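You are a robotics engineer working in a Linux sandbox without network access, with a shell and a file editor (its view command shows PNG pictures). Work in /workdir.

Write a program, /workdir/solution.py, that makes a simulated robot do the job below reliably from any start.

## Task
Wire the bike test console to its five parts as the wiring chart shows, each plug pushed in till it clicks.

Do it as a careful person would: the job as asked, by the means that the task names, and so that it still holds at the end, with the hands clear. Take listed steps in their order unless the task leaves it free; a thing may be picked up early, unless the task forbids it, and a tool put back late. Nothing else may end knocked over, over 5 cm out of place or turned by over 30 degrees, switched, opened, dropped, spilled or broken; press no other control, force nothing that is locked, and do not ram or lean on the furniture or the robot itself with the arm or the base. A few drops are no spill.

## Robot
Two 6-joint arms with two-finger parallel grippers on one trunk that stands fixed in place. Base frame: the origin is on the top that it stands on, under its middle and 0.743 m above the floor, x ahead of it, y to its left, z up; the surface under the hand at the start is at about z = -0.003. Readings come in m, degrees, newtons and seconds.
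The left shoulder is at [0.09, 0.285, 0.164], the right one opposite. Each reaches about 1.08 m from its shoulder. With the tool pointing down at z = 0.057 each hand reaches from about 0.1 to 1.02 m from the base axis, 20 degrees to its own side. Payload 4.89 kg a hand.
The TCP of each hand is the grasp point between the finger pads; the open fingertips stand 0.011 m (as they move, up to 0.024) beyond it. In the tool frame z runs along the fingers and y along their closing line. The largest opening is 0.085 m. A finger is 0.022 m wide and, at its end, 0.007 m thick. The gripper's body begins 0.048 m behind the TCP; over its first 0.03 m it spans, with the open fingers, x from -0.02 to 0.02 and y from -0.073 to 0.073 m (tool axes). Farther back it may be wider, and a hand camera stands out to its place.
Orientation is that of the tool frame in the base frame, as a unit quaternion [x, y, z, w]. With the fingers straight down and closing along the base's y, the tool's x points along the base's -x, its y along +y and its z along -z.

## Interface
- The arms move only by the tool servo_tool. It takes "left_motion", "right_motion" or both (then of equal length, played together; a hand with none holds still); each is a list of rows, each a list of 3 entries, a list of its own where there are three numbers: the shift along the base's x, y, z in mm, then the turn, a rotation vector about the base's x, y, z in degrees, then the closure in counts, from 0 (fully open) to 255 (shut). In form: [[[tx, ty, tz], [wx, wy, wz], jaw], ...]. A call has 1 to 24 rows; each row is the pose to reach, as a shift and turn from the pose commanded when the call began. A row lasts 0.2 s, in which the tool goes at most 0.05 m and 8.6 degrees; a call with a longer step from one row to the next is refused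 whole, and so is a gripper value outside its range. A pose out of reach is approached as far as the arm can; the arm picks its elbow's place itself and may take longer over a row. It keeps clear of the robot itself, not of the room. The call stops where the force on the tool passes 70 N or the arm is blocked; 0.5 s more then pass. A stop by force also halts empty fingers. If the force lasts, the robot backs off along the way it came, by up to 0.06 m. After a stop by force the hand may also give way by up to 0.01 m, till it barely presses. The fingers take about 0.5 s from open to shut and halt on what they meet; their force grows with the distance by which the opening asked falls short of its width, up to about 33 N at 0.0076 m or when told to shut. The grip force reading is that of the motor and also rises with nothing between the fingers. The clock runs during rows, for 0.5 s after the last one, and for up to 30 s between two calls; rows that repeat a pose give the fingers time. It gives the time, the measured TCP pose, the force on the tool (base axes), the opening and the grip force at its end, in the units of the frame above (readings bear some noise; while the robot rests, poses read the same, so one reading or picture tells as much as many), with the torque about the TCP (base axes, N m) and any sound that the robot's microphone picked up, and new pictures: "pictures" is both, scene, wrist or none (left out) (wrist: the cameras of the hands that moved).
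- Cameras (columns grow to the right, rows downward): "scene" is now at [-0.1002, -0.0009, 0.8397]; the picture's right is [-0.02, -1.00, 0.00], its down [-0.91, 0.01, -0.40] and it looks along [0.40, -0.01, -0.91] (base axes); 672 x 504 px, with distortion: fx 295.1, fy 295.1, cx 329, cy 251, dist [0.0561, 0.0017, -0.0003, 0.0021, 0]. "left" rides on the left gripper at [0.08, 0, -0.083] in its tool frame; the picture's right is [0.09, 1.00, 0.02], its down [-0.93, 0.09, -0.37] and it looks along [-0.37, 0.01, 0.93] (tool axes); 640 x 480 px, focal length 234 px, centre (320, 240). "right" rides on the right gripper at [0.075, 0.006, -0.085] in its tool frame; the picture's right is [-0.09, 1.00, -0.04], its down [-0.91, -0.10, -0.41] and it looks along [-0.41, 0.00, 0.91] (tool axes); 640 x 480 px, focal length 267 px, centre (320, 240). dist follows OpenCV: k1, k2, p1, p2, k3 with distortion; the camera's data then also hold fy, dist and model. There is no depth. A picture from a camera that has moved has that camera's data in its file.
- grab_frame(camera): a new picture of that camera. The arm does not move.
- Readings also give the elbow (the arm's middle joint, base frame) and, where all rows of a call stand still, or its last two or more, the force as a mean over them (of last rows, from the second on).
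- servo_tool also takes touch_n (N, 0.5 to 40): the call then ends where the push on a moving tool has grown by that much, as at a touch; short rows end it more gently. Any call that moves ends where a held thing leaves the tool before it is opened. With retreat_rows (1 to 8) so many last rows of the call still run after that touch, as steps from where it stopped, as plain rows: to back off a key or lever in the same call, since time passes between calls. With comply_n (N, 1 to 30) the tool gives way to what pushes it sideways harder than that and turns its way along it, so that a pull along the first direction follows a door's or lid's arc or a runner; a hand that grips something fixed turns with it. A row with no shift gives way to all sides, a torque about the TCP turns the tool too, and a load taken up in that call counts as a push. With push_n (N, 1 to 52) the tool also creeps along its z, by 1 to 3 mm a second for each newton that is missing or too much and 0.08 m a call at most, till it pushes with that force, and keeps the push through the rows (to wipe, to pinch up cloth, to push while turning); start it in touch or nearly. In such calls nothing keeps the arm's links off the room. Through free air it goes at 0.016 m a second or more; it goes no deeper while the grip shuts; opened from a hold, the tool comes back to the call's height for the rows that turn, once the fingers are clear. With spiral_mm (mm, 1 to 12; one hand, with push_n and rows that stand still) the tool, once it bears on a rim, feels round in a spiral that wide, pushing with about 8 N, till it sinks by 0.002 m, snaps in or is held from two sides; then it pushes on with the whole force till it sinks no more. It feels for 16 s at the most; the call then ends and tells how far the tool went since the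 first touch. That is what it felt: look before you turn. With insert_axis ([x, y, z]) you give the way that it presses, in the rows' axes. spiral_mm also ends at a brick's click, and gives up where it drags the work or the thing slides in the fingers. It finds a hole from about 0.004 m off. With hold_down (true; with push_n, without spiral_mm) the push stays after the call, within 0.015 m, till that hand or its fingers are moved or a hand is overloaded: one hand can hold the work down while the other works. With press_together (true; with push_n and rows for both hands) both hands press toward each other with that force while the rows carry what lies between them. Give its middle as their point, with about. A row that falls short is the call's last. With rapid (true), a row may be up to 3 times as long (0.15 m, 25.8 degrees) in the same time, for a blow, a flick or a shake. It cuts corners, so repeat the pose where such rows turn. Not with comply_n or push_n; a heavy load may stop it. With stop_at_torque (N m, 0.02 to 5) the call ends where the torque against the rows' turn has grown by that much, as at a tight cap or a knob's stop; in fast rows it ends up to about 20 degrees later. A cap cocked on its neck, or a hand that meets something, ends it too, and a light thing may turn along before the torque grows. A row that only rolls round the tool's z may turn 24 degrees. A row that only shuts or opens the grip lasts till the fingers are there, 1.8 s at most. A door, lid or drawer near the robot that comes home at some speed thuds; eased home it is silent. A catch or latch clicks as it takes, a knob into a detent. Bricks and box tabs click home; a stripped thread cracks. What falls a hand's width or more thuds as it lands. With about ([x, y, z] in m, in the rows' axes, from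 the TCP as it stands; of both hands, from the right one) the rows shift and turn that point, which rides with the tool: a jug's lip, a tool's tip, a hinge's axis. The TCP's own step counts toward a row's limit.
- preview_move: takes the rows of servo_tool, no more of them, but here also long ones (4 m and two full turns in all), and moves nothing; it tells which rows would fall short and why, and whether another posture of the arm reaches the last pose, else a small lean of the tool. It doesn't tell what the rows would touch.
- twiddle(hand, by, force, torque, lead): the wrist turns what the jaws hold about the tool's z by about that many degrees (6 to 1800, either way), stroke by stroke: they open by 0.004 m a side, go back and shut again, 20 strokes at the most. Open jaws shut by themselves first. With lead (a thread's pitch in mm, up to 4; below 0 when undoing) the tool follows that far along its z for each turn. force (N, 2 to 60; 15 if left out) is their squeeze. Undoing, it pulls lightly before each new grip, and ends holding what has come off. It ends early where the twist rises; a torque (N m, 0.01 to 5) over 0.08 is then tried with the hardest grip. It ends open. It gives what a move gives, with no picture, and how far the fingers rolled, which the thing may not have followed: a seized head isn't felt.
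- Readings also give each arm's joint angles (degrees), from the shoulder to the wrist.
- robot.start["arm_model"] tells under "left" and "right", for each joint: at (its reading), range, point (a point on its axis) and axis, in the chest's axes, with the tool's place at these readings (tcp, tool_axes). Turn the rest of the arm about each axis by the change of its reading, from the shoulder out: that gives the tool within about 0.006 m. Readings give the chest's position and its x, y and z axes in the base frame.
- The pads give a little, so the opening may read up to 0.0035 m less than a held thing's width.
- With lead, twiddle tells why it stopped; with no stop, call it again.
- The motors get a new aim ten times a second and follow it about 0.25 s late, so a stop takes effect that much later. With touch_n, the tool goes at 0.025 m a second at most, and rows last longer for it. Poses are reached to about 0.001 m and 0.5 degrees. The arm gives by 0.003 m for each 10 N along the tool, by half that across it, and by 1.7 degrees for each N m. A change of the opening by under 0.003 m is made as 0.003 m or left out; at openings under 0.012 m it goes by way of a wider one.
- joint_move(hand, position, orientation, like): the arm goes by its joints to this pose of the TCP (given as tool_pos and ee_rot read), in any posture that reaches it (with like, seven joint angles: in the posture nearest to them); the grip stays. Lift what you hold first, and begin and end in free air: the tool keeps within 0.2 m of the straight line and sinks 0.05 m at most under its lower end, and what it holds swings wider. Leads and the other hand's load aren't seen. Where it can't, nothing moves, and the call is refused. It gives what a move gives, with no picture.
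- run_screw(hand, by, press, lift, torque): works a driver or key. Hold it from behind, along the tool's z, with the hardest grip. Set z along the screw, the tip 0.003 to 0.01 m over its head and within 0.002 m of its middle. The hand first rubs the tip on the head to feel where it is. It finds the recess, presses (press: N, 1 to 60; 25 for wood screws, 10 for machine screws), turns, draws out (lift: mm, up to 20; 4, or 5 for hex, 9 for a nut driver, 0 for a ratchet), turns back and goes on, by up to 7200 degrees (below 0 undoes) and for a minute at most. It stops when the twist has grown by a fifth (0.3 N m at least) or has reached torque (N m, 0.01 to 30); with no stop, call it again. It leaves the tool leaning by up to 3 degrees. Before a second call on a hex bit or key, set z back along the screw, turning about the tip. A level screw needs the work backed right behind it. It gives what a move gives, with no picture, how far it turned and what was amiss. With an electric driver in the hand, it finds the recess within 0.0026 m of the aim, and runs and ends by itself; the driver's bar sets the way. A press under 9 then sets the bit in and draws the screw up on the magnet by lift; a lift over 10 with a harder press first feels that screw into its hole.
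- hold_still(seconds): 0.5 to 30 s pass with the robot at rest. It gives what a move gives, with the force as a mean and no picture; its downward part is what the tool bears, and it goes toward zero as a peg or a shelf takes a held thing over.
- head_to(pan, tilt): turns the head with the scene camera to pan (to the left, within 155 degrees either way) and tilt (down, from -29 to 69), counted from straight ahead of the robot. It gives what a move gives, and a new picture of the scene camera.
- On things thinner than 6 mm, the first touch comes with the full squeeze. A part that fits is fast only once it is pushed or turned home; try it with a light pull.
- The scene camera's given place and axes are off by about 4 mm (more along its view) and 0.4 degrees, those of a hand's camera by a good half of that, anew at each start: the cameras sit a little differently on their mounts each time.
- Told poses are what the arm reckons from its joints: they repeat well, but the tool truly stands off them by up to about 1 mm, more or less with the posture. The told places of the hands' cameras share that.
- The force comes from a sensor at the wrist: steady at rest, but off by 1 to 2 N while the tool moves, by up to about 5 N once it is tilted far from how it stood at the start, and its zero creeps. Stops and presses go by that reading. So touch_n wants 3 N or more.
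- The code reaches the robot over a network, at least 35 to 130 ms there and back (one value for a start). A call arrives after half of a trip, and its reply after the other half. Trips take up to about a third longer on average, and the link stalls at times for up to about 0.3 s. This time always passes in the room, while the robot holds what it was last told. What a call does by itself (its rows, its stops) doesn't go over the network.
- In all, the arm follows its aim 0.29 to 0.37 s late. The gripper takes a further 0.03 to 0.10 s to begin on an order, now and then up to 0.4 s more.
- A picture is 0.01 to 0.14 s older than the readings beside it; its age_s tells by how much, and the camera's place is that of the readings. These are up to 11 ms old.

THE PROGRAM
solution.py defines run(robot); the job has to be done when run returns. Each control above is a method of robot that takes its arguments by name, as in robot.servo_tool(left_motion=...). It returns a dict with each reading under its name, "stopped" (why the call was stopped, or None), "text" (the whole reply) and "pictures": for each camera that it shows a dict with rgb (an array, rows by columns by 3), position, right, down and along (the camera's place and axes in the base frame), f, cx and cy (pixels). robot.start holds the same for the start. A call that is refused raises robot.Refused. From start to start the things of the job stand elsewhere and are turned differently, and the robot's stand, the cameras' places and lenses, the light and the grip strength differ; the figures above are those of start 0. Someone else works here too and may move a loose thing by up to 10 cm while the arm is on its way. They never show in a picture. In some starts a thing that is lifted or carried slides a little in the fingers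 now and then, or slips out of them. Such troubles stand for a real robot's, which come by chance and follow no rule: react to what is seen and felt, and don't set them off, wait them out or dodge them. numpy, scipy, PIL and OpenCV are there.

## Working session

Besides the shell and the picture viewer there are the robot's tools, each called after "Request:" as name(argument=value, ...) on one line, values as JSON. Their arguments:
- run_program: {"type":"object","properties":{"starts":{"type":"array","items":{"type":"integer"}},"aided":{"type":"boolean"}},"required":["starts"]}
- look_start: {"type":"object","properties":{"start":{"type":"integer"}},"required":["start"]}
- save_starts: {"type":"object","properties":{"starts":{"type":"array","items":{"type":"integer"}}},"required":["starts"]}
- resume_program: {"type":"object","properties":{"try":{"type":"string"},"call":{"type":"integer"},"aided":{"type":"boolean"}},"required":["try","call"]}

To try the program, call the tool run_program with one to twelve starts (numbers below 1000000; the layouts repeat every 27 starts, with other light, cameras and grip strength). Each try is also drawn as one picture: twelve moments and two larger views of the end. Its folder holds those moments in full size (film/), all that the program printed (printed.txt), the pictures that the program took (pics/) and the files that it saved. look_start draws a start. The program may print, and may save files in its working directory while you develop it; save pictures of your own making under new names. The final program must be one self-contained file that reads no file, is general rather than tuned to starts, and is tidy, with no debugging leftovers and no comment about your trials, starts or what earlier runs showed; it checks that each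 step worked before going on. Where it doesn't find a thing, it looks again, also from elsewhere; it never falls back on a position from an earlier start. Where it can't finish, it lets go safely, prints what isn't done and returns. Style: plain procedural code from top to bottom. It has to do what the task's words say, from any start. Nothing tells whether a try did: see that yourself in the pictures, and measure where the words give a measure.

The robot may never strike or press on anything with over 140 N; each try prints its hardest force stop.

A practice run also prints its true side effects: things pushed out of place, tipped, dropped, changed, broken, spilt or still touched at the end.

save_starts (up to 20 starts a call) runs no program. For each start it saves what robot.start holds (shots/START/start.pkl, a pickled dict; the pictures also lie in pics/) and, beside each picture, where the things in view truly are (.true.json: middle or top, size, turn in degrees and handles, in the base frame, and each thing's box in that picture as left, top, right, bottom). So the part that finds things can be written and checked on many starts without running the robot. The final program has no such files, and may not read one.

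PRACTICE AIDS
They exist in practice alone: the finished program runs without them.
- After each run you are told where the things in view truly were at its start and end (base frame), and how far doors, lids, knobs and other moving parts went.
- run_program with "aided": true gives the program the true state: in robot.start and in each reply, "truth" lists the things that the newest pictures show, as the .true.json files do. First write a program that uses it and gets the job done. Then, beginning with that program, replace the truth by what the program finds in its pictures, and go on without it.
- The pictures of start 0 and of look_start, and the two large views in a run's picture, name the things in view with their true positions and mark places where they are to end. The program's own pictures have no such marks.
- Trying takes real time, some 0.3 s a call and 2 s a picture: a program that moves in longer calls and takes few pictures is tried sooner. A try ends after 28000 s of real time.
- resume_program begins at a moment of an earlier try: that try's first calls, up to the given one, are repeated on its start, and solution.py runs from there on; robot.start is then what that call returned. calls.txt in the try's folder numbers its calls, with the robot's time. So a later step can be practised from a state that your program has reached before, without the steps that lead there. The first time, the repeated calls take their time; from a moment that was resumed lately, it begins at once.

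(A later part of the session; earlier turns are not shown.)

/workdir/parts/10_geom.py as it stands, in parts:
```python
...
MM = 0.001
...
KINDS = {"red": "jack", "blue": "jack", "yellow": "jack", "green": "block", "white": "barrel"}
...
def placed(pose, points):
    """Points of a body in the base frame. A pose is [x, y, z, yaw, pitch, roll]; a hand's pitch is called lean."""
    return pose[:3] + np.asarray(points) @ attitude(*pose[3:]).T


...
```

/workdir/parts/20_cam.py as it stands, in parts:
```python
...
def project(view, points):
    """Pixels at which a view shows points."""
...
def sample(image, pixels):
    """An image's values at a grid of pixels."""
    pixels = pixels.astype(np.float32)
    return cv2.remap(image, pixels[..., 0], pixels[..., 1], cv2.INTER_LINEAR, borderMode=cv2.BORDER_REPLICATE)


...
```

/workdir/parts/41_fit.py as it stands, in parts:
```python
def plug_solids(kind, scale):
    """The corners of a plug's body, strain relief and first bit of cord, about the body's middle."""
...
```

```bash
    points, heights = ground["points"], np.zeros(ground["seen"].shape)
    along, aside, _ = np.moveaxis(local(plug["pose"], points), -1, 0)
    half = plug_size(job, plug["colour"], "width") / 2
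    body = (np.abs(along) < 13 * MM) & (np.abs(aside) < half - 2 * MM)
    itself = ((np.abs(along) < 18 * MM) & (np.abs(aside) < half + 2 * MM)) | \
             ((along > -28 * MM) & (along < 32 * MM) & (np.abs(aside) < np.where(along > 0, half + MM, 6 * MM)))
    for colour, cover in ground["cover"].items():
        cord = cv2.morphologyEx((cover > 0.5).astype(np.uint8), cv2.MORPH_OPEN, np.ones((2, 2))) > 0
        level = np.full(heights.shape, 4.5 * MM)
        for socket in job["seated"]:
            if job["colours"][socket] == colour:
                away = np.linalg.norm(points - on_rail(job, 0, SOCKET_PLACES[socket], 0)[:3], axis=2)
                level = np.maximum(level, np.interp(away, [0.05, 0.14], [0.045, 0]))
        if colour != plug["colour"] and (cord & body).sum() > 12:
            level[np.hypot(along, aside) < 35 * MM] += HEIGHT
            heights[cord & body] = HEIGHT + 4 * MM
        heights = np.maximum(heights, level * (cord & ~itself))
    for other in ground["plugs"]:
        if other is not plug:
            along, aside, _ = np.moveaxis(local(other["pose"], points), -1, 0)
            width, nose = plug_size(job, other["colour"], "width"), plug_size(job, other["colour"], "nose")
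            slim = 6 * MM if KINDS[other["colour"]] == "block" else 3 * MM
            heights[(along > -28 * MM) & (along < BODY / 2 + nose) &
                    (np.abs(aside) < np.where(np.abs(along) < BODY / 2, width / 2, slim))] += 9 * MM
    return heights


def elbow_room(ground, heights, hold):
    """How far the nearest thing that stands higher than the fingertips lies from the open fingers of a hold."""
    along, aside, _ = np.abs(local(hold["at"], ground["points"][heights > hold["tips"]])).T
    room = np.maximum(along - PAD_HALF - 0.3 * hold["width"], aside - hold["gap"] / 2 - PAD_THICK)
    return min(room, default=1.0)


def body_hold(job, plug, along, tips, play):
    """A hold of a plug by its sides: where, how wide it is there, the opening and the fingertips' height."""
    width = plug_size(job, plug["colour"], "width")
    return {"at": np.r_[placed(plug["pose"], [along, 0, 0]), plug["pose"][3], 0, 0], "width": width,
            "gap": width + play, "tips": tips}


def plugging_hold(job, ground, plug):
    """The hold in which a plug can be pushed home, or None if there is no room for the fingers."""
    heights = clutter(job, ground, plug)
    tip = placed(plug["pose"], [BODY / 2 + plug_size(job, plug["colour"], "nose"), 0, 0])
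    behind, left, _ = local(job["rail"], tip)
    if behind > -8 * MM and abs(left) < 0.44:
        return None
    holds = [body_hold(job, plug, along * MM, tips * MM, play * MM)
             for tips, play in ((1, 11), (1, 6)) for along in (-3.5, -8)]
    return next((hold for hold in holds if elbow_room(ground, heights, hold) > 0.5 * MM), None)


def shifting_holds(job, ground, plug):
    """Holds on a plug or on its cord that would do to lay it elsewhere, best first."""
    heights = clutter(job, ground, plug)
    rated = []
    for along in (0, -6, 6, -12, 12, -17, 17):
        for tips in (1, 5.5):
            hold = body_hold(job, plug, along * MM, tips * MM, 6 * MM)
            rated.append((min(elbow_room(ground, heights, hold) / MM, 2.5) - 0.04 * abs(along) - 0.05 * tips, hold))
    trail = follow_cord(ground, plug["colour"], nudged(np.r_[plug["pose"][:4], 0, 0], ahead=-22 * MM))
    for pose in trail:
        heights[(np.linalg.norm(ground["points"][..., :2] - pose[:2], axis=2) < 5 * MM) &
                (ground["cover"][plug["colour"]] > 0.3)] = 0
    for i in range(3, len(trail) - 2):
        chord = trail[i - 2] - trail[i + 2]
        at = np.r_[np.mean(trail[i - 2:i + 3], 0)[:3], np.arctan2(chord[1], chord[0]), 0, 0]
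        hold = {"at": at, "width": 3.5 * MM, "gap": 14 * MM, "tips": 0.5 * MM}
        rated.append((min(elbow_room(ground, heights, hold) / MM, 2.5) - 1 - 0.06 * i, hold))
    return [hold for _, hold in sorted(rated, key=lambda pair: -pair[0])]


def grip_pose(job, hand, hold, lean, roll=0.0, turn=0.0):
    """The hand's pose for a hold; its lowest corner is as high over the table as the hold asks."""
    yaw = job["rail"][3] + wrap(hold["at"][3] + turn - job["rail"][3])
    ahead, left, up = attitude(yaw, lean, roll).T
    low = SHUT_TIP * up[2] + PAD_HALF * abs(ahead[2]) + (hold["gap"] / 2 + PAD_THICK) * abs(left[2])
    rise = job["table"][hand] + hold["tips"] + low - hold["at"][2]
    return np.r_[hold["at"][:3] + up * rise / up[2], yaw, lean, roll]


def pose_with(point, place, yaw, lean, roll=0.0):
    """The pose that brings a point of the hand to a place."""
    return np.r_[place - attitude(yaw, lean, roll) @ point, yaw, lean, roll]


def carrying_way(job, hand, start, end):
    """A low way for a held plug from above one pose to above another, clear of the rig and in reach, or None."""
    height = job["table"][hand] + 0.088
    for lane in (0, 0.07, 0.1, 0.14):
        ends = [at_least(pose, height) for pose in (start, end)]
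        backs = [pose - np.r_[heading(job["rail"][3])[0], 0, 0, 0] * max(0, local(job["rail"], pose[:3])[0] + lane)
                 for pose in ends]
        way = [ends[0], *backs, ends[1]] if lane else ends
        if clear_of_rig(job, path_through(way[0], way[1:], 15 * MM), 20 * MM) and in_reach(job, hand, way):
            return way
    return None


def plugging_plan(job, hand, plug, hold, socket):
    """A grip, and a roll at the socket, with which a hand can both take a plug and push it home, or None."""
    rolls = (0,) if KINDS[plug["colour"]] == "block" else (0, 25, -25)
    for roll in np.array(rolls) * DEG:
        for lean in np.array([8, 15, 3]) * DEG:
            grip = grip_pose(job, hand, hold, lean)
            front = local(grip, nudged(plug["pose"], ahead=BODY * job["scale"] / 2)[:3])
            home = pose_with(front, job["sockets"][hand][socket], job["rail"][3], lean, roll)
            before = nudged(home, ahead=-40 * MM)
            if (clear_of_rig(job, [grip, home], hold["gap"]) and in_reach(job, hand, [nudged(grip, up=0.05), grip])
                    and in_reach(job, hand, [before, home]) and carrying_way(job, hand, grip, before)):
                return {"lean": lean, "roll": roll}
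    return None


def free_places(job, ground, plug, inward):
    """Poses near by at which a plug would lie free for the fingers, best first; inward ones if that is asked."""
    taken = (clutter(job, ground, plug) > 0) | ~ground["seen"]
    for pose in follow_cord(ground, plug["colour"], nudged(np.r_[plug["pose"][:4], 0, 0], ahead=-22 * MM))[:8]:
        taken &= np.linalg.norm(ground["points"][..., :2] - pose[:2], axis=2) > 5 * MM
    room = ndimage.distance_transform_edt(~taken) * ground["step"]
    yaw = plug["pose"][3] + np.clip(wrap(job["rail"][3] - plug["pose"][3]), -100 * DEG, 100 * DEG)
    points = ground["points"][::5, ::5].reshape(-1, 3)
    free = np.min([on_map(ground, room, points + along * heading(yaw)[0]) + extra
                   for along, extra in ((-0.014, 0), (0.006, 0), (0.026, 0.012))], 0)
    behind = local(job["rail"], points)[:, 0]
    cost = (12 * np.clip(0.028 - free, 0, None) + np.linalg.norm(points - plug["pose"][:3], axis=1)
            + 10 * np.clip(behind + 0.075, 0, None) + 4 * np.clip(0.22 - points[:, 0], 0, None)
            + 3 * np.clip(0.02 - np.linalg.norm(points - plug["pose"][:3], axis=1), 0, None)
            + 1.8 * inward * np.clip(np.abs(points[:, 1]) - 0.15, 0, None))
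    for socket in job["seated"]:
        if job["colours"][socket] == plug["colour"]:
            away = np.linalg.norm(points - on_rail(job, 0, SOCKET_PLACES[socket], 0)[:3], axis=1)
            cost += 20 * np.clip(away - SLACK_SPAN + 0.05, 0, None)
    places = []
    while len(places) < 5:
        places.append(np.r_[points[cost.argmin()], yaw, 0, 0])
        cost[np.linalg.norm(points - places[-1][:3], axis=1) < 0.03] = np.inf
    return places


EOF
cat > 60_act.py <<'EOF'
# ---------------------------------------------------------------- handling plugs

def holds_on(job, hand, width):
    return -2.5 * MM < finger_gap(job, hand) - width < 1.2 * MM


def let_go(job, hand, gap):
    set_gap(job, hand, gap)
    job["lay_down"] = None
    move(job, hand, [nudged(job["aim"][hand], up=0.04)], pace=20 * MM)


def lay_down(job, hand, pose, gap):
    """Lays the held end of a lead on the table, with the hand at a pose."""
    way = carrying_way(job, hand, job["aim"][hand], pose)
    if way and move(job, hand, way, pace=5 * MM, touch_n=5):
        move(job, hand, [nudged(pose, up=1.5 * MM)], pace=5 * MM, touch_n=5)
    else:
        move(job, hand, [np.r_[job["aim"][hand][:2], pose[2] + 6 * MM, job["aim"][hand][3:]]], pace=3 * MM, touch_n=4)
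    let_go(job, hand, gap)


def hover(job, hand, ground, plug, hold, grip):
    """Looks at a plug again from just above its grip. Returns its pose by both looks, or None if it has been moved."""
    job["gap"][hand] = max(hold["gap"], 30 * MM)
    if not fly(job, hand, nudged(grip, up=0.055), look=True):
        return None
    pose, shares = fit_plug([ground["view"], hand_view(job, hand)], plug["colour"], job["scale"], plug["pose"],
                            (5, 5, 2, 8, 6, 4))
    return pose if shares[1] > 0.35 else None


def take(job, hand, hold, grip):
    """Lowers the open fingers round a hold and shuts them. Tells whether they have just that between them."""
    job["gap"][hand] = hold["gap"]
    move(job, hand, [nudged(grip, up=18 * MM)], pace=13 * MM)
    unloaded = force(job, hand)[2]
    if move(job, hand, [grip], pace=3 * MM, touch_n=4) and force(job, hand)[2] - unloaded < 4:
        set_gap(job, hand, 0)
        if holds_on(job, hand, hold["width"]):
            job["lay_down"] = (hand, grip, hold["gap"])
            return True
    let_go(job, hand, hold["gap"])
    return False


def shift_plug(job, hand, ground, plug, inward, skip):
    """Lays a plug where the fingers can get at it, passing over the first skip ways to hold it."""
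    places = free_places(job, ground, plug, inward)
    holds = shifting_holds(job, ground, plug)
    for hold in holds[min(3 * skip, len(holds) // 2):][:12]:
        turn = np.pi * (abs(wrap(hold["at"][3] - job["rail"][3])) > 110 * DEG)
        grips = [grip_pose(job, hand, hold, lean * DEG, roll * DEG, turn)
                 for lean, roll in ((0, 0), (-12, 0), (15, 0), (-25, 0), (25, 0), (0, 12), (0, -12))]
        grip = next((grip for grip in grips if clear_of_rig(job, [grip], hold["gap"])
                     and in_reach(job, hand, [nudged(grip, up=0.05), grip])), None)
        for place in places if grip is not None else ():
            flat = np.r_[plug["pose"][:2], place[2], plug["pose"][3], 0, 0]
            end = np.r_[placed(place, local(flat, grip[:3])), grip[3] + wrap(place[3] - flat[3]), grip[4:]]
            if clear_of_rig(job, [end], hold["gap"]) and in_reach(job, hand, [end]) and carrying_way(job, hand, grip, end):
                if hover(job, hand, ground, plug, hold, grip) is None and hold["width"] > 10 * MM:
                    return False
                if not take(job, hand, hold, grip):
                    return False
                lay_down(job, hand, end, hold["gap"])
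                return True
    return False


def check_held(job, hand, held, spread):
    """Measures how the plug sits in the fingers. Tells whether it is still fit to be pushed home."""
    pose = measured(job, hand)
    view = seen_from(hand_view(job, hand), placed(pose, held["middle"]), attitude(*pose[3:]) @ attitude(0, -held["lean"]))
    slip, (share,) = fit_plug([view], held["colour"], job["scale"], held["slip"], spread)
    held["slip"] = slip
    return share > 0.3 and np.abs(slip[:3]).max() < 4 * MM and abs(slip[4]) < 8 * DEG


def home_pose(job, held, socket, roll):
    """The hand's pose at which the held plug is fully in a socket."""
    nose = plug_size(job, held["colour"], "nose")
    tip = held["middle"] + attitude(0, -held["lean"]) @ placed(held["slip"], [BODY * job["scale"] / 2 + nose, 0, 0])
    yaw = job["rail"][3]
    return pose_with(tip, socket + nose * heading(yaw)[0], yaw, held["lean"] - held["slip"][4], roll)


def push(job, hand, home, nose):
    """Pushes the held plug straight toward home, giving way sideways. Tells whether it clicked, missed or stuck."""
    axes, unloaded = attitude(home[3]), force(job, hand)
    aim, clicked = nudged(home, ahead=2.5 * MM - nose), False
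    for _ in range(16):
        move(job, hand, [aim], pace=2.5 * MM, pressing=True)
        load = (force(job, hand) - unloaded) @ axes
        short = (home[:3] - measured(job, hand)[:3]) @ axes[:, 0]
        if clicked and (-load[0] > 22 or (-load[0] > 12 and short < MM)):
            break
        clicked = clicked or bool(re.search(r"heard:.*(snap|click)", job["reply"]["text"]))
        if not clicked and short > nose - 2.2 * MM and -load[0] > 11:
            return "missed"
        if -load[0] > 50 or job["reply"]["stopped"]:
            break
        give = np.clip(load[1:] / 5, -1, 1) * MM
        aim = nudged(aim, 2.5 * MM, *give)
    return "clicked" if clicked else "stuck"


def insert(job, hand, home, nose):
    """Pushes the held plug into the socket, feeling round for it if need be. Tells whether it clicked."""
    for left, up in ((0, 0), (0, 1.8), (0, -1.8), (1.8, 0), (-1.8, 0), (0, 3.6), (0, -3.6)):
        trial = nudged(home, 0, left * MM, up * MM)
        before = nudged(trial, ahead=-nose - 4 * MM)
        move(job, hand, [before], pace=8 * MM)
        outcome = push(job, hand, trial, nose)
        if outcome == "clicked":
            move(job, hand, [np.r_[measured(job, hand)[:3], home[3:]]], pace=5 * MM, pressing=True)
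            return True
        move(job, hand, [before], pace=5 * MM)
        if outcome == "stuck" or finger_gap(job, hand) < 8 * MM:
            break
    return False


def plug_in(job, hand, ground, plug, hold, plan, socket):
    """Takes a plug, carries it to its socket and pushes it home. Tells whether it clicked."""
    colour, lean = plug["colour"], plan["lean"]
    nose = plug_size(job, colour, "nose")
    pose = hover(job, hand, ground, plug, hold, grip_pose(job, hand, hold, lean))
    if pose is None:
        return False
    hold = dict(hold, at=np.r_[placed(pose, local(plug["pose"], hold["at"][:3])), pose[3], 0, 0])
    grip = grip_pose(job, hand, hold, lean)
    if not take(job, hand, hold, grip):
        return False
    held = {"colour": colour, "lean": lean, "middle": local(measured(job, hand), pose[:3]) * [1, 0, 1],
            "slip": np.zeros(6)}
    hole = job["sockets"][hand][socket]
    if (move(job, hand, [nudged(grip, up=0.03)], pace=10 * MM, look=True)
            and check_held(job, hand, held, (1, 0.2, 0.5, 0.5, 4, 1))):
        before = nudged(home_pose(job, held, hole, plan["roll"]), ahead=-nose - 24 * MM)
        way = carrying_way(job, hand, grip, before)
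        if (way and move(job, hand, way + [before], pace=5 * MM, look=True, touch_n=5)
                and holds_on(job, hand, hold["width"]) and check_held(job, hand, held, (0.7, 0.1, 0.7, 0.3, 2, 1))):
            home = home_pose(job, held, hole, plan["roll"])
            if clear_of_rig(job, [home], hold["width"], 0) and insert(job, hand, home, nose):
                let_go(job, hand, hold["width"] + 9 * MM)
                return True
    if finger_gap(job, hand) > 2 * MM:
        lay_down(job, *job["lay_down"])
    else:
        let_go(job, hand, hold["gap"])
    return False


EOF
cat > 70_run.py <<'EOF'
# ---------------------------------------------------------------- the job

def open_sockets(job, colour):
    """The sockets that a lead has yet to be plugged into, from left to right."""
    sockets = [i for i in range(10) if job["colours"][i] == colour and i not in job["seated"]]
    return sorted(sockets, key=lambda i: -SOCKET_PLACES[i])


def setbacks(job, colour, place):
    return sum(past == colour and distance(there, place) < 0.02 for past, there in job["setbacks"])


def next_plug(job):
    """Looks over the table and picks what to plug in next: its colour, its rough pose and its socket."""
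    view = make_view(job["robot"].grab_frame(camera="scene")["pictures"]["scene"])
    ground = table_map(job, view, on_rail(job, -0.17, 0, HEIGHT / 2)[:3], (0.25, 0.68), 2 * MM)
    spots = {colour: plug_spots(ground, colour, job["scale"]) for colour in KINDS if open_sockets(job, colour)}
    loose = [(colour, pose) for colour in spots for _, pose in spots[colour][:len(open_sockets(job, colour))]]
    choices = []
    for colour, pose in loose:
        sockets = open_sockets(job, colour)
        others = [(past, there, local(job["rail"], there[:3])) for past, there in loose if there is not pose]
        left = local(job["rail"], pose[:3])[1]
        cost = 1.5 * any(distance(there, pose) < 0.028 for _, there, _ in others)
        socket = sockets[0]
        for _, mate, (_, mate_left, _) in [other for other in others if other[0] == colour]:
            socket = sockets[int(left < mate_left)]
            cost += 2.5 * ((SOCKET_PLACES[socket] - mate_left) * (left - mate_left) < 0)
            if distance(mate, on_rail(job, 0, SOCKET_PLACES[socket], 0)) > SLACK_SPAN:
                socket = min(sockets, key=lambda i: abs(SOCKET_PLACES[i] - mate_left))
        part = SOCKET_PLACES[socket % 5 + 5]
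        for past, _, (behind, aside, _) in others:
            cost += 1.0 * (past != colour and behind > -0.16 and abs(aside - SOCKET_PLACES[socket]) < 0.05)
            cost += 3.0 * (0.15 < aside / part < 1.2 and SOCKET_PLACES[job["colours"].index(past) + 5] * part < 0)
        choices.append((cost, colour, pose, socket))
    for colour in spots:
        doubtful = [(9 - score, pose) for score, pose in spots[colour][len(open_sockets(job, colour)):]]
        doubtful += [(12, on_rail(job, behind, left, 0)) for behind in (-0.07, -0.19)
                     for left in (0, 0.18, -0.18, 0.36, -0.36)]
        choices += [(cost, colour, pose, open_sockets(job, colour)[0]) for cost, pose in doubtful]
    return min(choices, key=lambda choice: choice[0] + 2 * setbacks(job, choice[1], choice[2]))[1:]


def pick_hand(job, colour, pose, socket):
    """The hand that can take a plug to its socket, else one that can at least shift it."""
    middle = (pose[1] + on_rail(job, 0, SOCKET_PLACES[socket], 0)[1]) / 2
    hands = sorted(job["sockets"], key=lambda hand: -SIDE[hand] * middle, reverse=setbacks(job, colour, pose) % 3 == 2)
    plug = {"colour": colour, "pose": pose}
    hold = body_hold(job, plug, -3.5 * MM, MM, 6 * MM)
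    for hand in hands:
        if plugging_plan(job, hand, plug, hold, socket):
            return hand
    return next((hand for hand in hands if in_reach(job, hand, [grip_pose(job, hand, hold, 0)])), hands[0])


def work_on(job, hand, colour, place, socket):
    """Plugs in the plug that lies at a place, first laying it free if need be. Tells whether that got anywhere."""
    if not sight_socket(job, hand, socket):
        return False
    shifted_it = False
    for _ in range(3):
        ground = look_down(job, hand, place)
        plugs = [plug for plug in ground["plugs"] if plug["colour"] == colour]
        if not plugs:
            break
        plug = min(plugs, key=lambda plug: distance(plug["pose"], place) - 0.03 * plug["share"])
        far_off, place = distance(plug["pose"], place) > 0.04, plug["pose"]
        if far_off:
            continue
        hold = plugging_hold(job, ground, plug)
        plan = plugging_plan(job, hand, plug, hold or body_hold(job, plug, -3.5 * MM, MM, 6 * MM), socket)
        tries = setbacks(job, colour, place)
        if hold and plan and (shifted_it or tries % 3 != 2):
            if plug_in(job, hand, ground, plug, hold, plan, socket):
                job["seated"].add(socket)
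                return True
            return False
        if shifted_it:
            break
        return shift_plug(job, hand, ground, plug, plan is None, tries)
    return shifted_it


def wire_up(job):
    for hand in HANDS:
        park(job, hand)
    if not find_rig(job):
        return
    for hand in HANDS:
        prepare(job, hand)
    for _ in range(30 if job["sockets"] else 0):
        if len(job["seated"]) == 10:
            return
        colour, place, socket = next_plug(job)
        hand = pick_hand(job, colour, place, socket)
        if not work_on(job, hand, colour, place, socket):
            job["setbacks"].append((colour, place))
        park(job, hand)


def run(robot):
    job = {"robot": robot, "reply": robot.start, "gap": dict.fromkeys(HANDS, WIDE), "mount": {}, "surveys": {},
           "sockets": {}, "sighted": {}, "table": {}, "seated": set(), "setbacks": [], "lay_down": None}
    job["aim"] = {hand: measured(job, hand) for hand in HANDS}
    wire_up(job)
    print("not done:", sorted(set(range(10)) - job["seated"]))
EOF
cd .. && cat > tail.py <<'EOF'


# ==== development harness ====
import pickle as _pk, traceback as _tb, time as _tm
np.set_printoptions(precision=1, suppress=True, linewidth=200, floatmode="fixed")
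_LOG, _OUT, _J = [], [], {}
def _say(*a):
    r = _J.get("job", {}).get("reply", {})
    _OUT.append(f"[{len(_LOG)} t{r.get('clock', 0):.0f}] " + " ".join(str(x) for x in a))
    if _J.get("echo"): print(_OUT[-1])
class _Rec:
    def __init__(s, robot): s.r = robot; s.start = robot.start; s.Refused = robot.Refused
    def __getattr__(s, name):
        def call(**kw):
            r = getattr(s.r, name)(**kw)
            q = dict(r); q["pictures"] = {c: dict(p, rgb=cv2.imencode(".png", np.asarray(p["rgb"], np.uint8))[1]) for c, p in (r.get("pictures") or {}).items()}
            _LOG.append((name, kw, q))
            if r.get("truth") and r.get("pictures"): _J["truth"] = r["truth"]
            heard = re.findall(r"heard:.*", r.get("text", ""))
            if r.get("stopped") or [h for h in heard if "snap" not in h]: _say("  !!", name, str(r.get("stopped"))[:150], heard)
            return r
        return call
def _rl(job, p): return np.r_[local(job["rail"], p[:3]) / MM, wrap(p[3] - job["rail"][3]) / DEG, np.array(p[4:]) / DEG]
def _sp(p): return np.r_[p[:3] / MM, p[3:] / DEG]
def _terr(job, colour, p):
    T = [t for t in _J.get("truth", []) if t["name"] == colour + " plug"]
    if not T or p is None: return ""
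    c = placed(p, [plug_size(job, colour, "nose") / 2, 0, 0]); t = min(T, key=lambda t: np.linalg.norm(c - t["centre"]))
    return f"err {(c - t['centre']) @ attitude(p[3]) / MM} tilt {t.get('tilt')}"
def _wrap(name, after):
    if name not in globals(): return
    f = globals()[name]
    def g(*a, **k):
        if isinstance(a[0], dict) and "robot" in a[0]: _J["job"] = a[0]
        n = len(_LOG); r = f(*a, **k); _J["n0"] = n
        try: after(r, *a, **k)
        except Exception as e: _say("harness", name, repr(e))
        return r
    globals()[name] = g
def _push(r, job, hand, home, nose, *a):
    A = attitude(home[3]); s = ""
    for n, kw, q in _LOG[_J["n0"]:]:
        d = (np.array(q[hand + "_tool_pos"]) - home[:3]) @ A / MM; F = np.array(q[hand + "_contact_force"]) @ A
        s += f" {d[0]:.1f}/{-F[0]:.0f}" + ("*" if "snap" in q["text"] else "")
    _say("    push", r, s, "side", d[1:], F[1:])
def _held(r, job, hand, held, *a):
    pose = measured(job, hand); s = ""
    if local(job["rail"], pose[:3])[0] > -0.075 and abs(wrap(pose[3] - job["rail"][3])) < 0.03:
        S = job["sockets"][hand]; i = np.linalg.norm(S - pose[:3], axis=1).argmin()
        h = hole_in(hand_view(job, hand), S[i], job["rail"][3], SOCKET_KINDS[i], 3 * MM)
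        if h is not None: s = f"hole {((h - S[i]) @ attitude(job['rail'][3]) / MM)[1:]}"
    p = np.r_[placed(pose, held["middle"] + attitude(0, -held["lean"]) @ held["slip"][:3]), pose[3], pose[4] - held["lean"] + held["slip"][4], pose[5]]
    _say("    held", r, _sp(held["slip"]), np.round(_J["share"], 2).tolist(), _terr(job, held["colour"], p), s)
_wrap("fit_plug", lambda r, *a, **k: _J.update(share=r[1]))
_wrap("rail_in", lambda r, *a: _say("rail", _sp(r[0]), round(float(r[1]), 2)))
_wrap("chart_in", lambda r, *a: _say("chart", r))
_wrap("mount_error", lambda r, *a: _say("mount", _sp(r[0]), round(r[1], 2)))
_wrap("fit_sockets", lambda r, job, h: _say("sockets", h, r, _sp(job["rail"]), round(job.get("scale", 0), 3), job["sighted"].get(h)))
_wrap("pick_hand", lambda r, job, c, p, s: _say("NEXT", c, _rl(job, p)[[0, 1, 3]], "->", s, r))
_wrap("look_down", lambda r, job, h, p: _say("  look", [(q["colour"][0], *np.round(_rl(job, q["pose"])[[0, 1, 3]]).astype(int).tolist(), round(float(q["share"]), 2)) for q in r["plugs"] if distance(q["pose"], p) < 0.06]))
_wrap("plugging_hold", lambda r, *a: r is None and _say("  no room"))
_wrap("hover", lambda r, job, h, g, plug, hold, grip: _say("    hover", None if r is None else np.r_[(r[2] - job["table"][h]) / MM, r[4:] / DEG], np.round(_J["share"], 2).tolist(), _terr(job, plug["colour"], r)))
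_wrap("take", lambda r, job, h, hold, grip: _say("    take", r, "lean", round(grip[4] / DEG), "w/gap/tips", np.array([hold["width"], hold["gap"], hold["tips"]]) / MM, "read", [round(q[h + "_finger_gap"] / MM, 1) for _, _, q in _LOG[_J["n0"]:]][1:3], "Fz", [q[h + "_contact_force"][2] for _, _, q in _LOG[_J["n0"]:]][:3]))
_wrap("check_held", _held)
_wrap("push", _push)
_wrap("shift_plug", lambda r, *a: _say("  SHIFT", r if r is None or isinstance(r, bool) else "ok"))
_wrap("plug_in", lambda r, *a: _say("  PLUG", r))
_wrap("seat_gap", lambda r, job, h, s, *a: _say("  seat", h, s, None if r is None else round(r / MM, 1), np.round(_J["share"], 2).tolist()))
_run = run
def run(robot):
    try: _run(_Rec(robot))
    except Exception: _say(_tb.format_exc()); print("CRASH", _tb.format_exc()[-300:])
    if _J.get("echo") is None:
        open("trace.txt", "w").write("\n".join(_OUT) + "\n")
        _pk.dump(({k: v for k, v in robot.start.items() if k != "pictures"}, _LOG), open("log.pkl", "wb"))
EOF
cat > build.sh <<'EOF'
#!/bin/sh
cd /workdir; cat parts/[0-9]*.py > main.py
if [ "$1" = final ]; then cp main.py solution.py; else cat main.py tail.py > solution.py; fi
python3 -c "import ast;ast.parse(open('solution.py').read())" && wc -l main.py
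EOF
chmod +x build.sh; ./build.sh
cat > t11.py <<'EOF'
import pickle,time
exec(open('solution.py').read()); _J['echo']=True
class R:
    def grab_frame(s,camera): return log[0][2]
    def preview_move(s,**k): return {}
def fly(*a,**k): return True
for s in (0,1,4,5,8,10):
    yaw,c,log=pickle.load(open(f'runs/007_start{s}/log.pkl','rb'))
    job={"robot":R(),"reply":log[0][2],"gap": dict.fromkeys(HANDS, WIDE), "mount": {}, "surveys": {},"sockets": {}, "sighted": {}, "table": {}, "seated": set(), "setbacks": [], "lay_down": None}
    job["aim"] = {hand: measured(job, hand) for hand in HANDS}
    v=make_view(log[0][2]['pictures']['scene']); job['rail'],_=rail_in(v); job['colours']=chart_in(job,v)*2
    for h in HANDS:
        job['mount'][h]=np.zeros(6); job['surveys'][h]=[]
        for t,hh,r in log:
            if hh!=h: continue
            job['reply']=r
            if t=='open': p=measured(job,h); job['mount'][h]=mount_error(seen_from(hand_view(job,h),p[:3],tool_axes(p)),finger_gap(job,h))[0]
            if t=='survey': job['surveys'][h].append(hand_view(job,h))
        fit_sockets(job,h)
    t0=time.time(); pick_hand(job,*next_plug(job)); print(time.time()-t0)
    if s in (0,5):
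      for t,h,r in log:
        if t=='top':
            t0=time.time();job['reply']=r; g=look_down(job,h,hand_view(job,h)['position']); t1=time.time()
            for p in g['plugs']:
                if p['share']>0.5 and not plugging_hold(job,g,p):
                    H=shifting_holds(job,g,p)[0]; print(p['colour'],_rl(job,p['pose']),local(p['pose'],H['at'][:3])/MM,H['tips'],_rl(job,free_places(job,g,p,False)[0]))
            print(round(t1-t0,1),round(time.time()-t1,1))
EOF
python3 t11.py 2>&1 | cut -c1-150
```

```text
1033 main.py
[0 t0] rail [393.3  32.2   0.0 -11.5   0.0   0.0] 0.87
[0 t6] chart ['red', 'blue', 'yellow', 'green', 'white']
[0 t11] mount [ 0.7 -1.1  2.4  0.0 -0.0  0.2] 0.99
[0 t24] sockets left True [393.0  25.8  -3.3 -11.0   0.0   0.0] 0.969 {0, 1, 2, 3, 4, 5, 6, 7, 8}
[0 t30] mount [ 2.4 -0.3 -3.5 -0.1 -0.0  0.0] 0.99
[0 t42] sockets right True [393.0  26.5  -2.5 -11.1   0.0   0.0] 0.969 {0, 1, 2, 3, 4, 6, 7, 8, 9}
[0 t42] NEXT white [ -86.0 -112.0    3.6] -> 4 right
0.1752490997314453
[0 t22]   look [('r', -114, 257, 54, 0.99)]
[0 t22]   no room
green [-224.5  170.6    5.8    0.5   -0.5    1.4] [0.0 0.0 0.0] 0.001 [-173.9  140.5    5.7    0.0    0.0    0.0]
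[0 t22]   no room
green [-224.2  170.7    5.9    2.5   -0.1    1.9] [0.0 0.0 0.0] 0.001 [-173.9  135.5    5.7    0.0    0.0    0.0]
0.5 0.1
[0 t24]   look [('b', -148, 73, -4, 0.97), ('g', -153, 91, 8, 0.92)]
[0 t24]   no room
blue [-147.6   72.6    5.7   -3.7   -1.2    1.0] [17.0  0.0  0.0] 0.001 [-149.4   50.6    5.7    0.0    0.0    0.0]
[0 t24]   no room
blue [-126.2    2.1    5.5    5.0    0.3   -1.8] [0.0 0.0 0.0] 0.0055 [-124.4  -19.4    5.7    0.0    0.0    0.0]
[0 t24]   no room
green [-226.6  170.7    5.3    1.0    0.6    2.0] [0.0 0.0 0.0] 0.0055 [-204.4  150.6    5.7    0.0    0.0    0.0]
[0 t24]   no room
green [-153.1   91.4    5.9    8.1    1.5    2.7] [-55.6  -8.3   1.8] 0.0005 [-149.4  110.6    5.7    0.0    0.0    0.0]
0.2 0.5
[0 t40]   look []
[0 t40]   no room
yellow [ -32.3 -290.5    6.6   41.5   -0.7    0.4] [0.0 0.0 0.0] 0.0055 [ -77.4 -242.3    6.5    0.0    0.0    0.0]
[0 t40]   no room
yellow [ -84.1 -354.1    6.7   -6.5   -0.9    1.0] [0.0 0.0 0.0] 0.0055 [ -82.4 -377.3    6.5    0.0    0.0    0.0]
[0 t40]   no room
white [ -82.9 -141.5    6.2   -3.2    0.8    2.1] [0.0 0.0 0.0] 0.0055 [ -82.4 -162.3    6.5    0.0    0.0    0.0]
0.2 0.4
[0 t42]   look [('w', -86, -115, 2, 0.97)]
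[0 t42]   no room
blue [-126.6    3.9    6.4    6.6   -0.4    1.8] [0.0 0.0 0.0] 0.0055 [-127.0  -17.0    6.5    0.0    0.0    0.0]
0.3 0.1
[0 t42] rail [464.2  -5.7   0.0  13.0   0.0   0.0] 1.27
[0 t6] chart ['red', 'blue', 'yellow', 'green', 'white']
[0 t11] mount [ 0.0  0.1 -0.5 -0.0 -0.0  0.2] 1.0
[0 t23] sockets left True [459.5   3.2  -6.3  13.6   0.0   0.0] 1.001 {0, 1, 2, 3, 4, 5, 6, 7, 8}
[0 t29] mount [ 0.3 -1.7  0.1 -0.2  0.0 -0.0] 0.96
[0 t41] sockets right True [458.4   3.6  -5.8  13.5   0.0   0.0] 0.999 {0, 1, 2, 3, 4, 6, 7, 8, 9}
[0 t41] NEXT yellow [-120.0 -294.0   -6.0] -> 7 right
0.21271896362304688
[0 t41] rail [448.4 -38.4   0.0  13.5   0.0   0.0] 0.98
[0 t7] chart ['red', 'blue', 'yellow', 'green', 'white']
[0 t12] mount [ 2.6 -2.3 -4.0 -0.1  0.1  0.0] 0.96
[0 t25] sockets left True [451.6 -36.7  -1.2  13.7   0.0   0.0] 0.968 {0, 1, 2, 3, 4, 6, 7, 8}
[0 t32] mount [-5.5 -1.5  1.7 -0.3 -0.0  0.1] 0.94
[0 t45] sockets right True [450.7 -36.9   0.2  13.8   0.0   0.0] 0.967 {0, 1, 2, 3, 4, 6, 7, 8, 9}
[0 t45] NEXT green [-82.0 174.0   8.7] -> 3 left
0.18532466888427734
[0 t45] rail [463.1  -6.0   0.0   0.5   0.0   0.0] 0.79
[0 t6] chart ['red', 'blue', 'yellow', 'green', 'white']
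[0 t12] mount [-1.6  0.0  4.8 -0.1  0.0  0.1] 0.97
[0 t24] sockets left True [462.4   5.3  -6.9   0.4   0.0   0.0] 0.954 {0, 1, 2, 3, 4, 5, 6, 7, 8}
[0 t30] mount [-0.2 -0.8  0.5  0.1  0.0  0.1] 0.99
[0 t42] sockets right True [464.1   5.4  -6.8   0.4   0.0   0.0] 0.956 {0, 1, 2, 3, 4, 6, 7, 8, 9}
[0 t42] NEXT white [-174.0 -156.0    7.1] -> 4 right
0.16785001754760742
[0 t22]   look [('g', -106, 186, 18, 1.0)]
[0 t22]   no room
green [-57.3 203.1   6.3   5.2  -0.1  -0.0] [-114.6   44.5   -0.1] 0.0005 [-75.5 241.4   6.4   0.0   0.0   0.0]
[0 t22]   no room
green [-105.6  185.6    6.3   18.1   -0.4   -0.8] [0.0 0.0 0.0] 0.0055 [-100.5  166.4    6.4    0.0    0.0    0.0]
[0 t22]   no room
green [-57.4 203.1   6.3   5.3  -0.0   0.1] [-114.5   44.8   -0.1] 0.0005 [-75.5 241.4   6.4   0.0   0.0   0.0]
0.3 0.5
[0 t24]   look [('b', -118, 73, 73, 1.0)]
[0 t24]   no room
green [-105.4  186.8    6.1   20.3   -0.1    2.0] [0.0 0.0 0.0] 0.0055 [-105.1  166.5    6.4    0.0    0.0    0.0]
0.3 0.2
[0 t40]   look [('y', -153, -267, -32, 1.0)]
[0 t40]   no room
yellow [-147.6 -325.8    6.7  -20.2   -2.4    1.5] [0.0 0.0 0.0] 0.0055 [-154.9 -345.9    6.5    0.0    0.0    0.0]
[0 t40]   no room
yellow [-152.7 -266.8    6.8  -31.9   -2.1    3.8] [0.0 0.0 0.0] 0.0055 [-119.9 -290.9    6.5    0.0    0.0    0.0]
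[0 t40]   no room
white [-177.4 -146.8    6.5    6.9   -0.1   -1.3] [0.0 0.0 0.0] 0.0055 [-174.9 -170.9    6.5    0.0    0.0    0.0]
0.1 0.3
[0 t42]   look [('w', -179, -147, 8, 0.9)]
0.2 0.0
[0 t42] rail [482.4 -42.0   0.0  -9.0   0.0   0.0] 0.94
[0 t6] chart ['red', 'blue', 'yellow', 'green', 'white']
[0 t11] mount [ 0.2 -1.5  0.5  0.4  0.0  0.0] 0.96
[0 t24] sockets left True [484.6 -40.6  -2.0  -8.8   0.0   0.0] 1.007 {0, 1, 2, 3, 4, 5, 6, 7, 8}
[0 t31] mount [-1.1 -1.5 -0.5  0.1 -0.0  0.1] 1.0
[0 t44] sockets right True [483.7 -40.4  -2.7  -8.7   0.0   0.0] 1.006 {0, 1, 2, 3, 4, 6, 7, 8, 9}
[0 t44] NEXT yellow [ -98.0 -236.0   61.2] -> 2 right
0.22573184967041016
[0 t44] rail [459.3  34.0   0.0  -0.5   0.0   0.0] 1.14
[0 t7] chart ['red', 'blue', 'yellow', 'green', 'white']
[0 t12] mount [-2.1 -0.3  0.2  0.1  0.0  0.1] 0.97
[0 t25] sockets left True [455.7  32.3  -1.5  -0.3   0.0   0.0] 1.025 {0, 1, 2, 3, 4, 5, 6, 7, 8}
[0 t31] mount [ 1.2 -2.9 -0.6  0.0  0.1  0.0] 0.97
[0 t44] sockets right True [455.9  32.0  -0.7  -0.2   0.0   0.0] 1.023 {0, 1, 2, 3, 4, 6, 7, 8, 9}
[0 t44] NEXT yellow [ -34.0 -304.0  -37.3] -> 7 right
0.23749780654907227
```

```bash
cd /workdir && python3 - <<'EOF'
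p='parts/50_plan.py'; s=open(p).read()
old=s[s.index("    itself = ((np.abs"):s.index("    for colour, cover in ground")]
s=s.replace(old,'''    outline = np.zeros(ground["view"]["rgb"].shape[:2], np.uint8)
    for solid in plug_solids(KINDS[plug["colour"]], job["scale"]):
        corners = project(ground["view"], placed(plug["pose"], solid))
        cv2.fillConvexPoly(outline, cv2.convexHull(np.rint(corners).astype(np.int32)), 1)
    itself = sample(cv2.dilate(outline, np.ones((3, 3))), project(ground["view"], points)) > 0
    itself |= (along > -16 * MM) & (along < 32 * MM) & (np.abs(aside) < half + 1.5 * MM)
''')
open(p,'w').write(s)
EOF
./build.sh; python3 t11.py 2>&1 | cut -c1-150 | grep -E '^[a-z]'
```

```text
1037 main.py
green [-224.5  170.6    5.8    0.5   -0.5    1.4] [0.0 0.0 0.0] 0.001 [-173.9  140.5    5.7    0.0    0.0    0.0]
green [-224.2  170.7    5.9    2.5   -0.1    1.9] [0.0 0.0 0.0] 0.001 [-173.9  135.5    5.7    0.0    0.0    0.0]
blue [-147.6   72.6    5.7   -3.7   -1.2    1.0] [17.0  0.0  0.0] 0.001 [-134.4   55.6    5.7    0.0    0.0    0.0]
green [-153.1   91.4    5.9    8.1    1.5    2.7] [-55.6  -8.3   1.8] 0.0005 [-149.4  110.6    5.7    0.0    0.0    0.0]
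green [-57.3 203.1   6.3   5.2  -0.1  -0.0] [-114.6   44.5   -0.1] 0.0005 [-75.5 241.4   6.4   0.0   0.0   0.0]
green [-105.6  185.6    6.3   18.1   -0.4   -0.8] [0.0 0.0 0.0] 0.0055 [-100.5  166.4    6.4    0.0    0.0    0.0]
green [-57.4 203.1   6.3   5.3  -0.0   0.1] [-114.5   44.8   -0.1] 0.0005 [-75.5 241.4   6.4   0.0   0.0   0.0]
green [-105.4  186.8    6.1   20.3   -0.1    2.0] [0.0 0.0 0.0] 0.0055 [-105.1  166.5    6.4    0.0    0.0    0.0]
yellow [-147.6 -325.8    6.7  -20.2   -2.4    1.5] [0.0 0.0 0.0] 0.0055 [-149.9 -345.9    6.5    0.0    0.0    0.0]
yellow [-152.7 -266.8    6.8  -31.9   -2.1    3.8] [0.0 0.0 0.0] 0.0055 [-164.9 -285.9    6.5    0.0    0.0    0.0]
```

Request:
run_program(starts=[1], aided=true)

```text
start 1: the program ran to its end; ended at 922 s after 703 calls; force stops 1, the hardest at 86 N; side effects: ct white lead is still touched; picture: runs/009_start1/film.png
truly, at the start (base frame, m): red lead middle [0.206, 0.23, -0.002]; red plug middle [0.311, 0.326, 0.001], turned -50.0 degrees; red plug middle [0.286, 0.258, 0.001], turned -54.0 degrees; blue lead middle [0.24, 0.002, -0.004]; blue plug middle [0.35, 0.042, 0.001], turned -82.0 degrees; blue plug middle [0.357, -0.005, 0.001], turned -83.0 degrees; yellow lead middle [0.26, -0.338, -0.004]; yellow plug middle [0.415, -0.303, 0.001], turned -81.0 degrees; yellow plug middle [0.328, -0.357, 0.001], turned -83.0 degrees; green lead middle [0.237, 0.153, -0.002]; green plug middle [0.307, 0.134, 0.001], turned -136.0 degrees; green plug middle [0.36, 0.079, 0.001], turned -113.0 degrees; white lead middle [0.288, -0.054, -0.001]; white plug middle [0.432, -0.025, 0.001], turned -75.0 degrees; white plug middle [0.374, -0.077, 0.001], turned -101.0 degrees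; wiring chart middle [0.656, 0.044, 0.195], turned -77.0 degrees
truly, at the end (base frame, m): red lead middle [0.386, 0.148, 0.031]; red plug middle [0.374, 0.322, 0.035], turned -75.0 degrees; red plug middle [0.424, 0.072, 0.001], turned -39.0 degrees; blue lead middle [0.292, 0.122, 0.003]; blue plug middle [0.334, 0.02, 0.001], turned -126.0 degrees; blue plug middle [0.399, 0.205, 0.035], turned -76.0 degrees; yellow lead middle [0.28, -0.367, -0.004]; yellow plug middle [0.412, -0.4, 0.001], turned -108.0 degrees; yellow plug middle [0.358, -0.393, 0.001], turned -97.0 degrees; green lead middle [0.428, -0.112, 0.031]; green plug middle [0.516, -0.27, 0.035], turned -79.0 degrees; green plug middle [0.461, -0.039, 0.035], turned -76.0 degrees; white lead middle [0.277, -0.182, 0.48]; white plug middle [0.282, -0.184, 0.28], turned -38.0 degrees; white plug middle [0.299, -0.208, 0.484], turned -52.0 degrees
not done: [0, 1, 2, 7]
```

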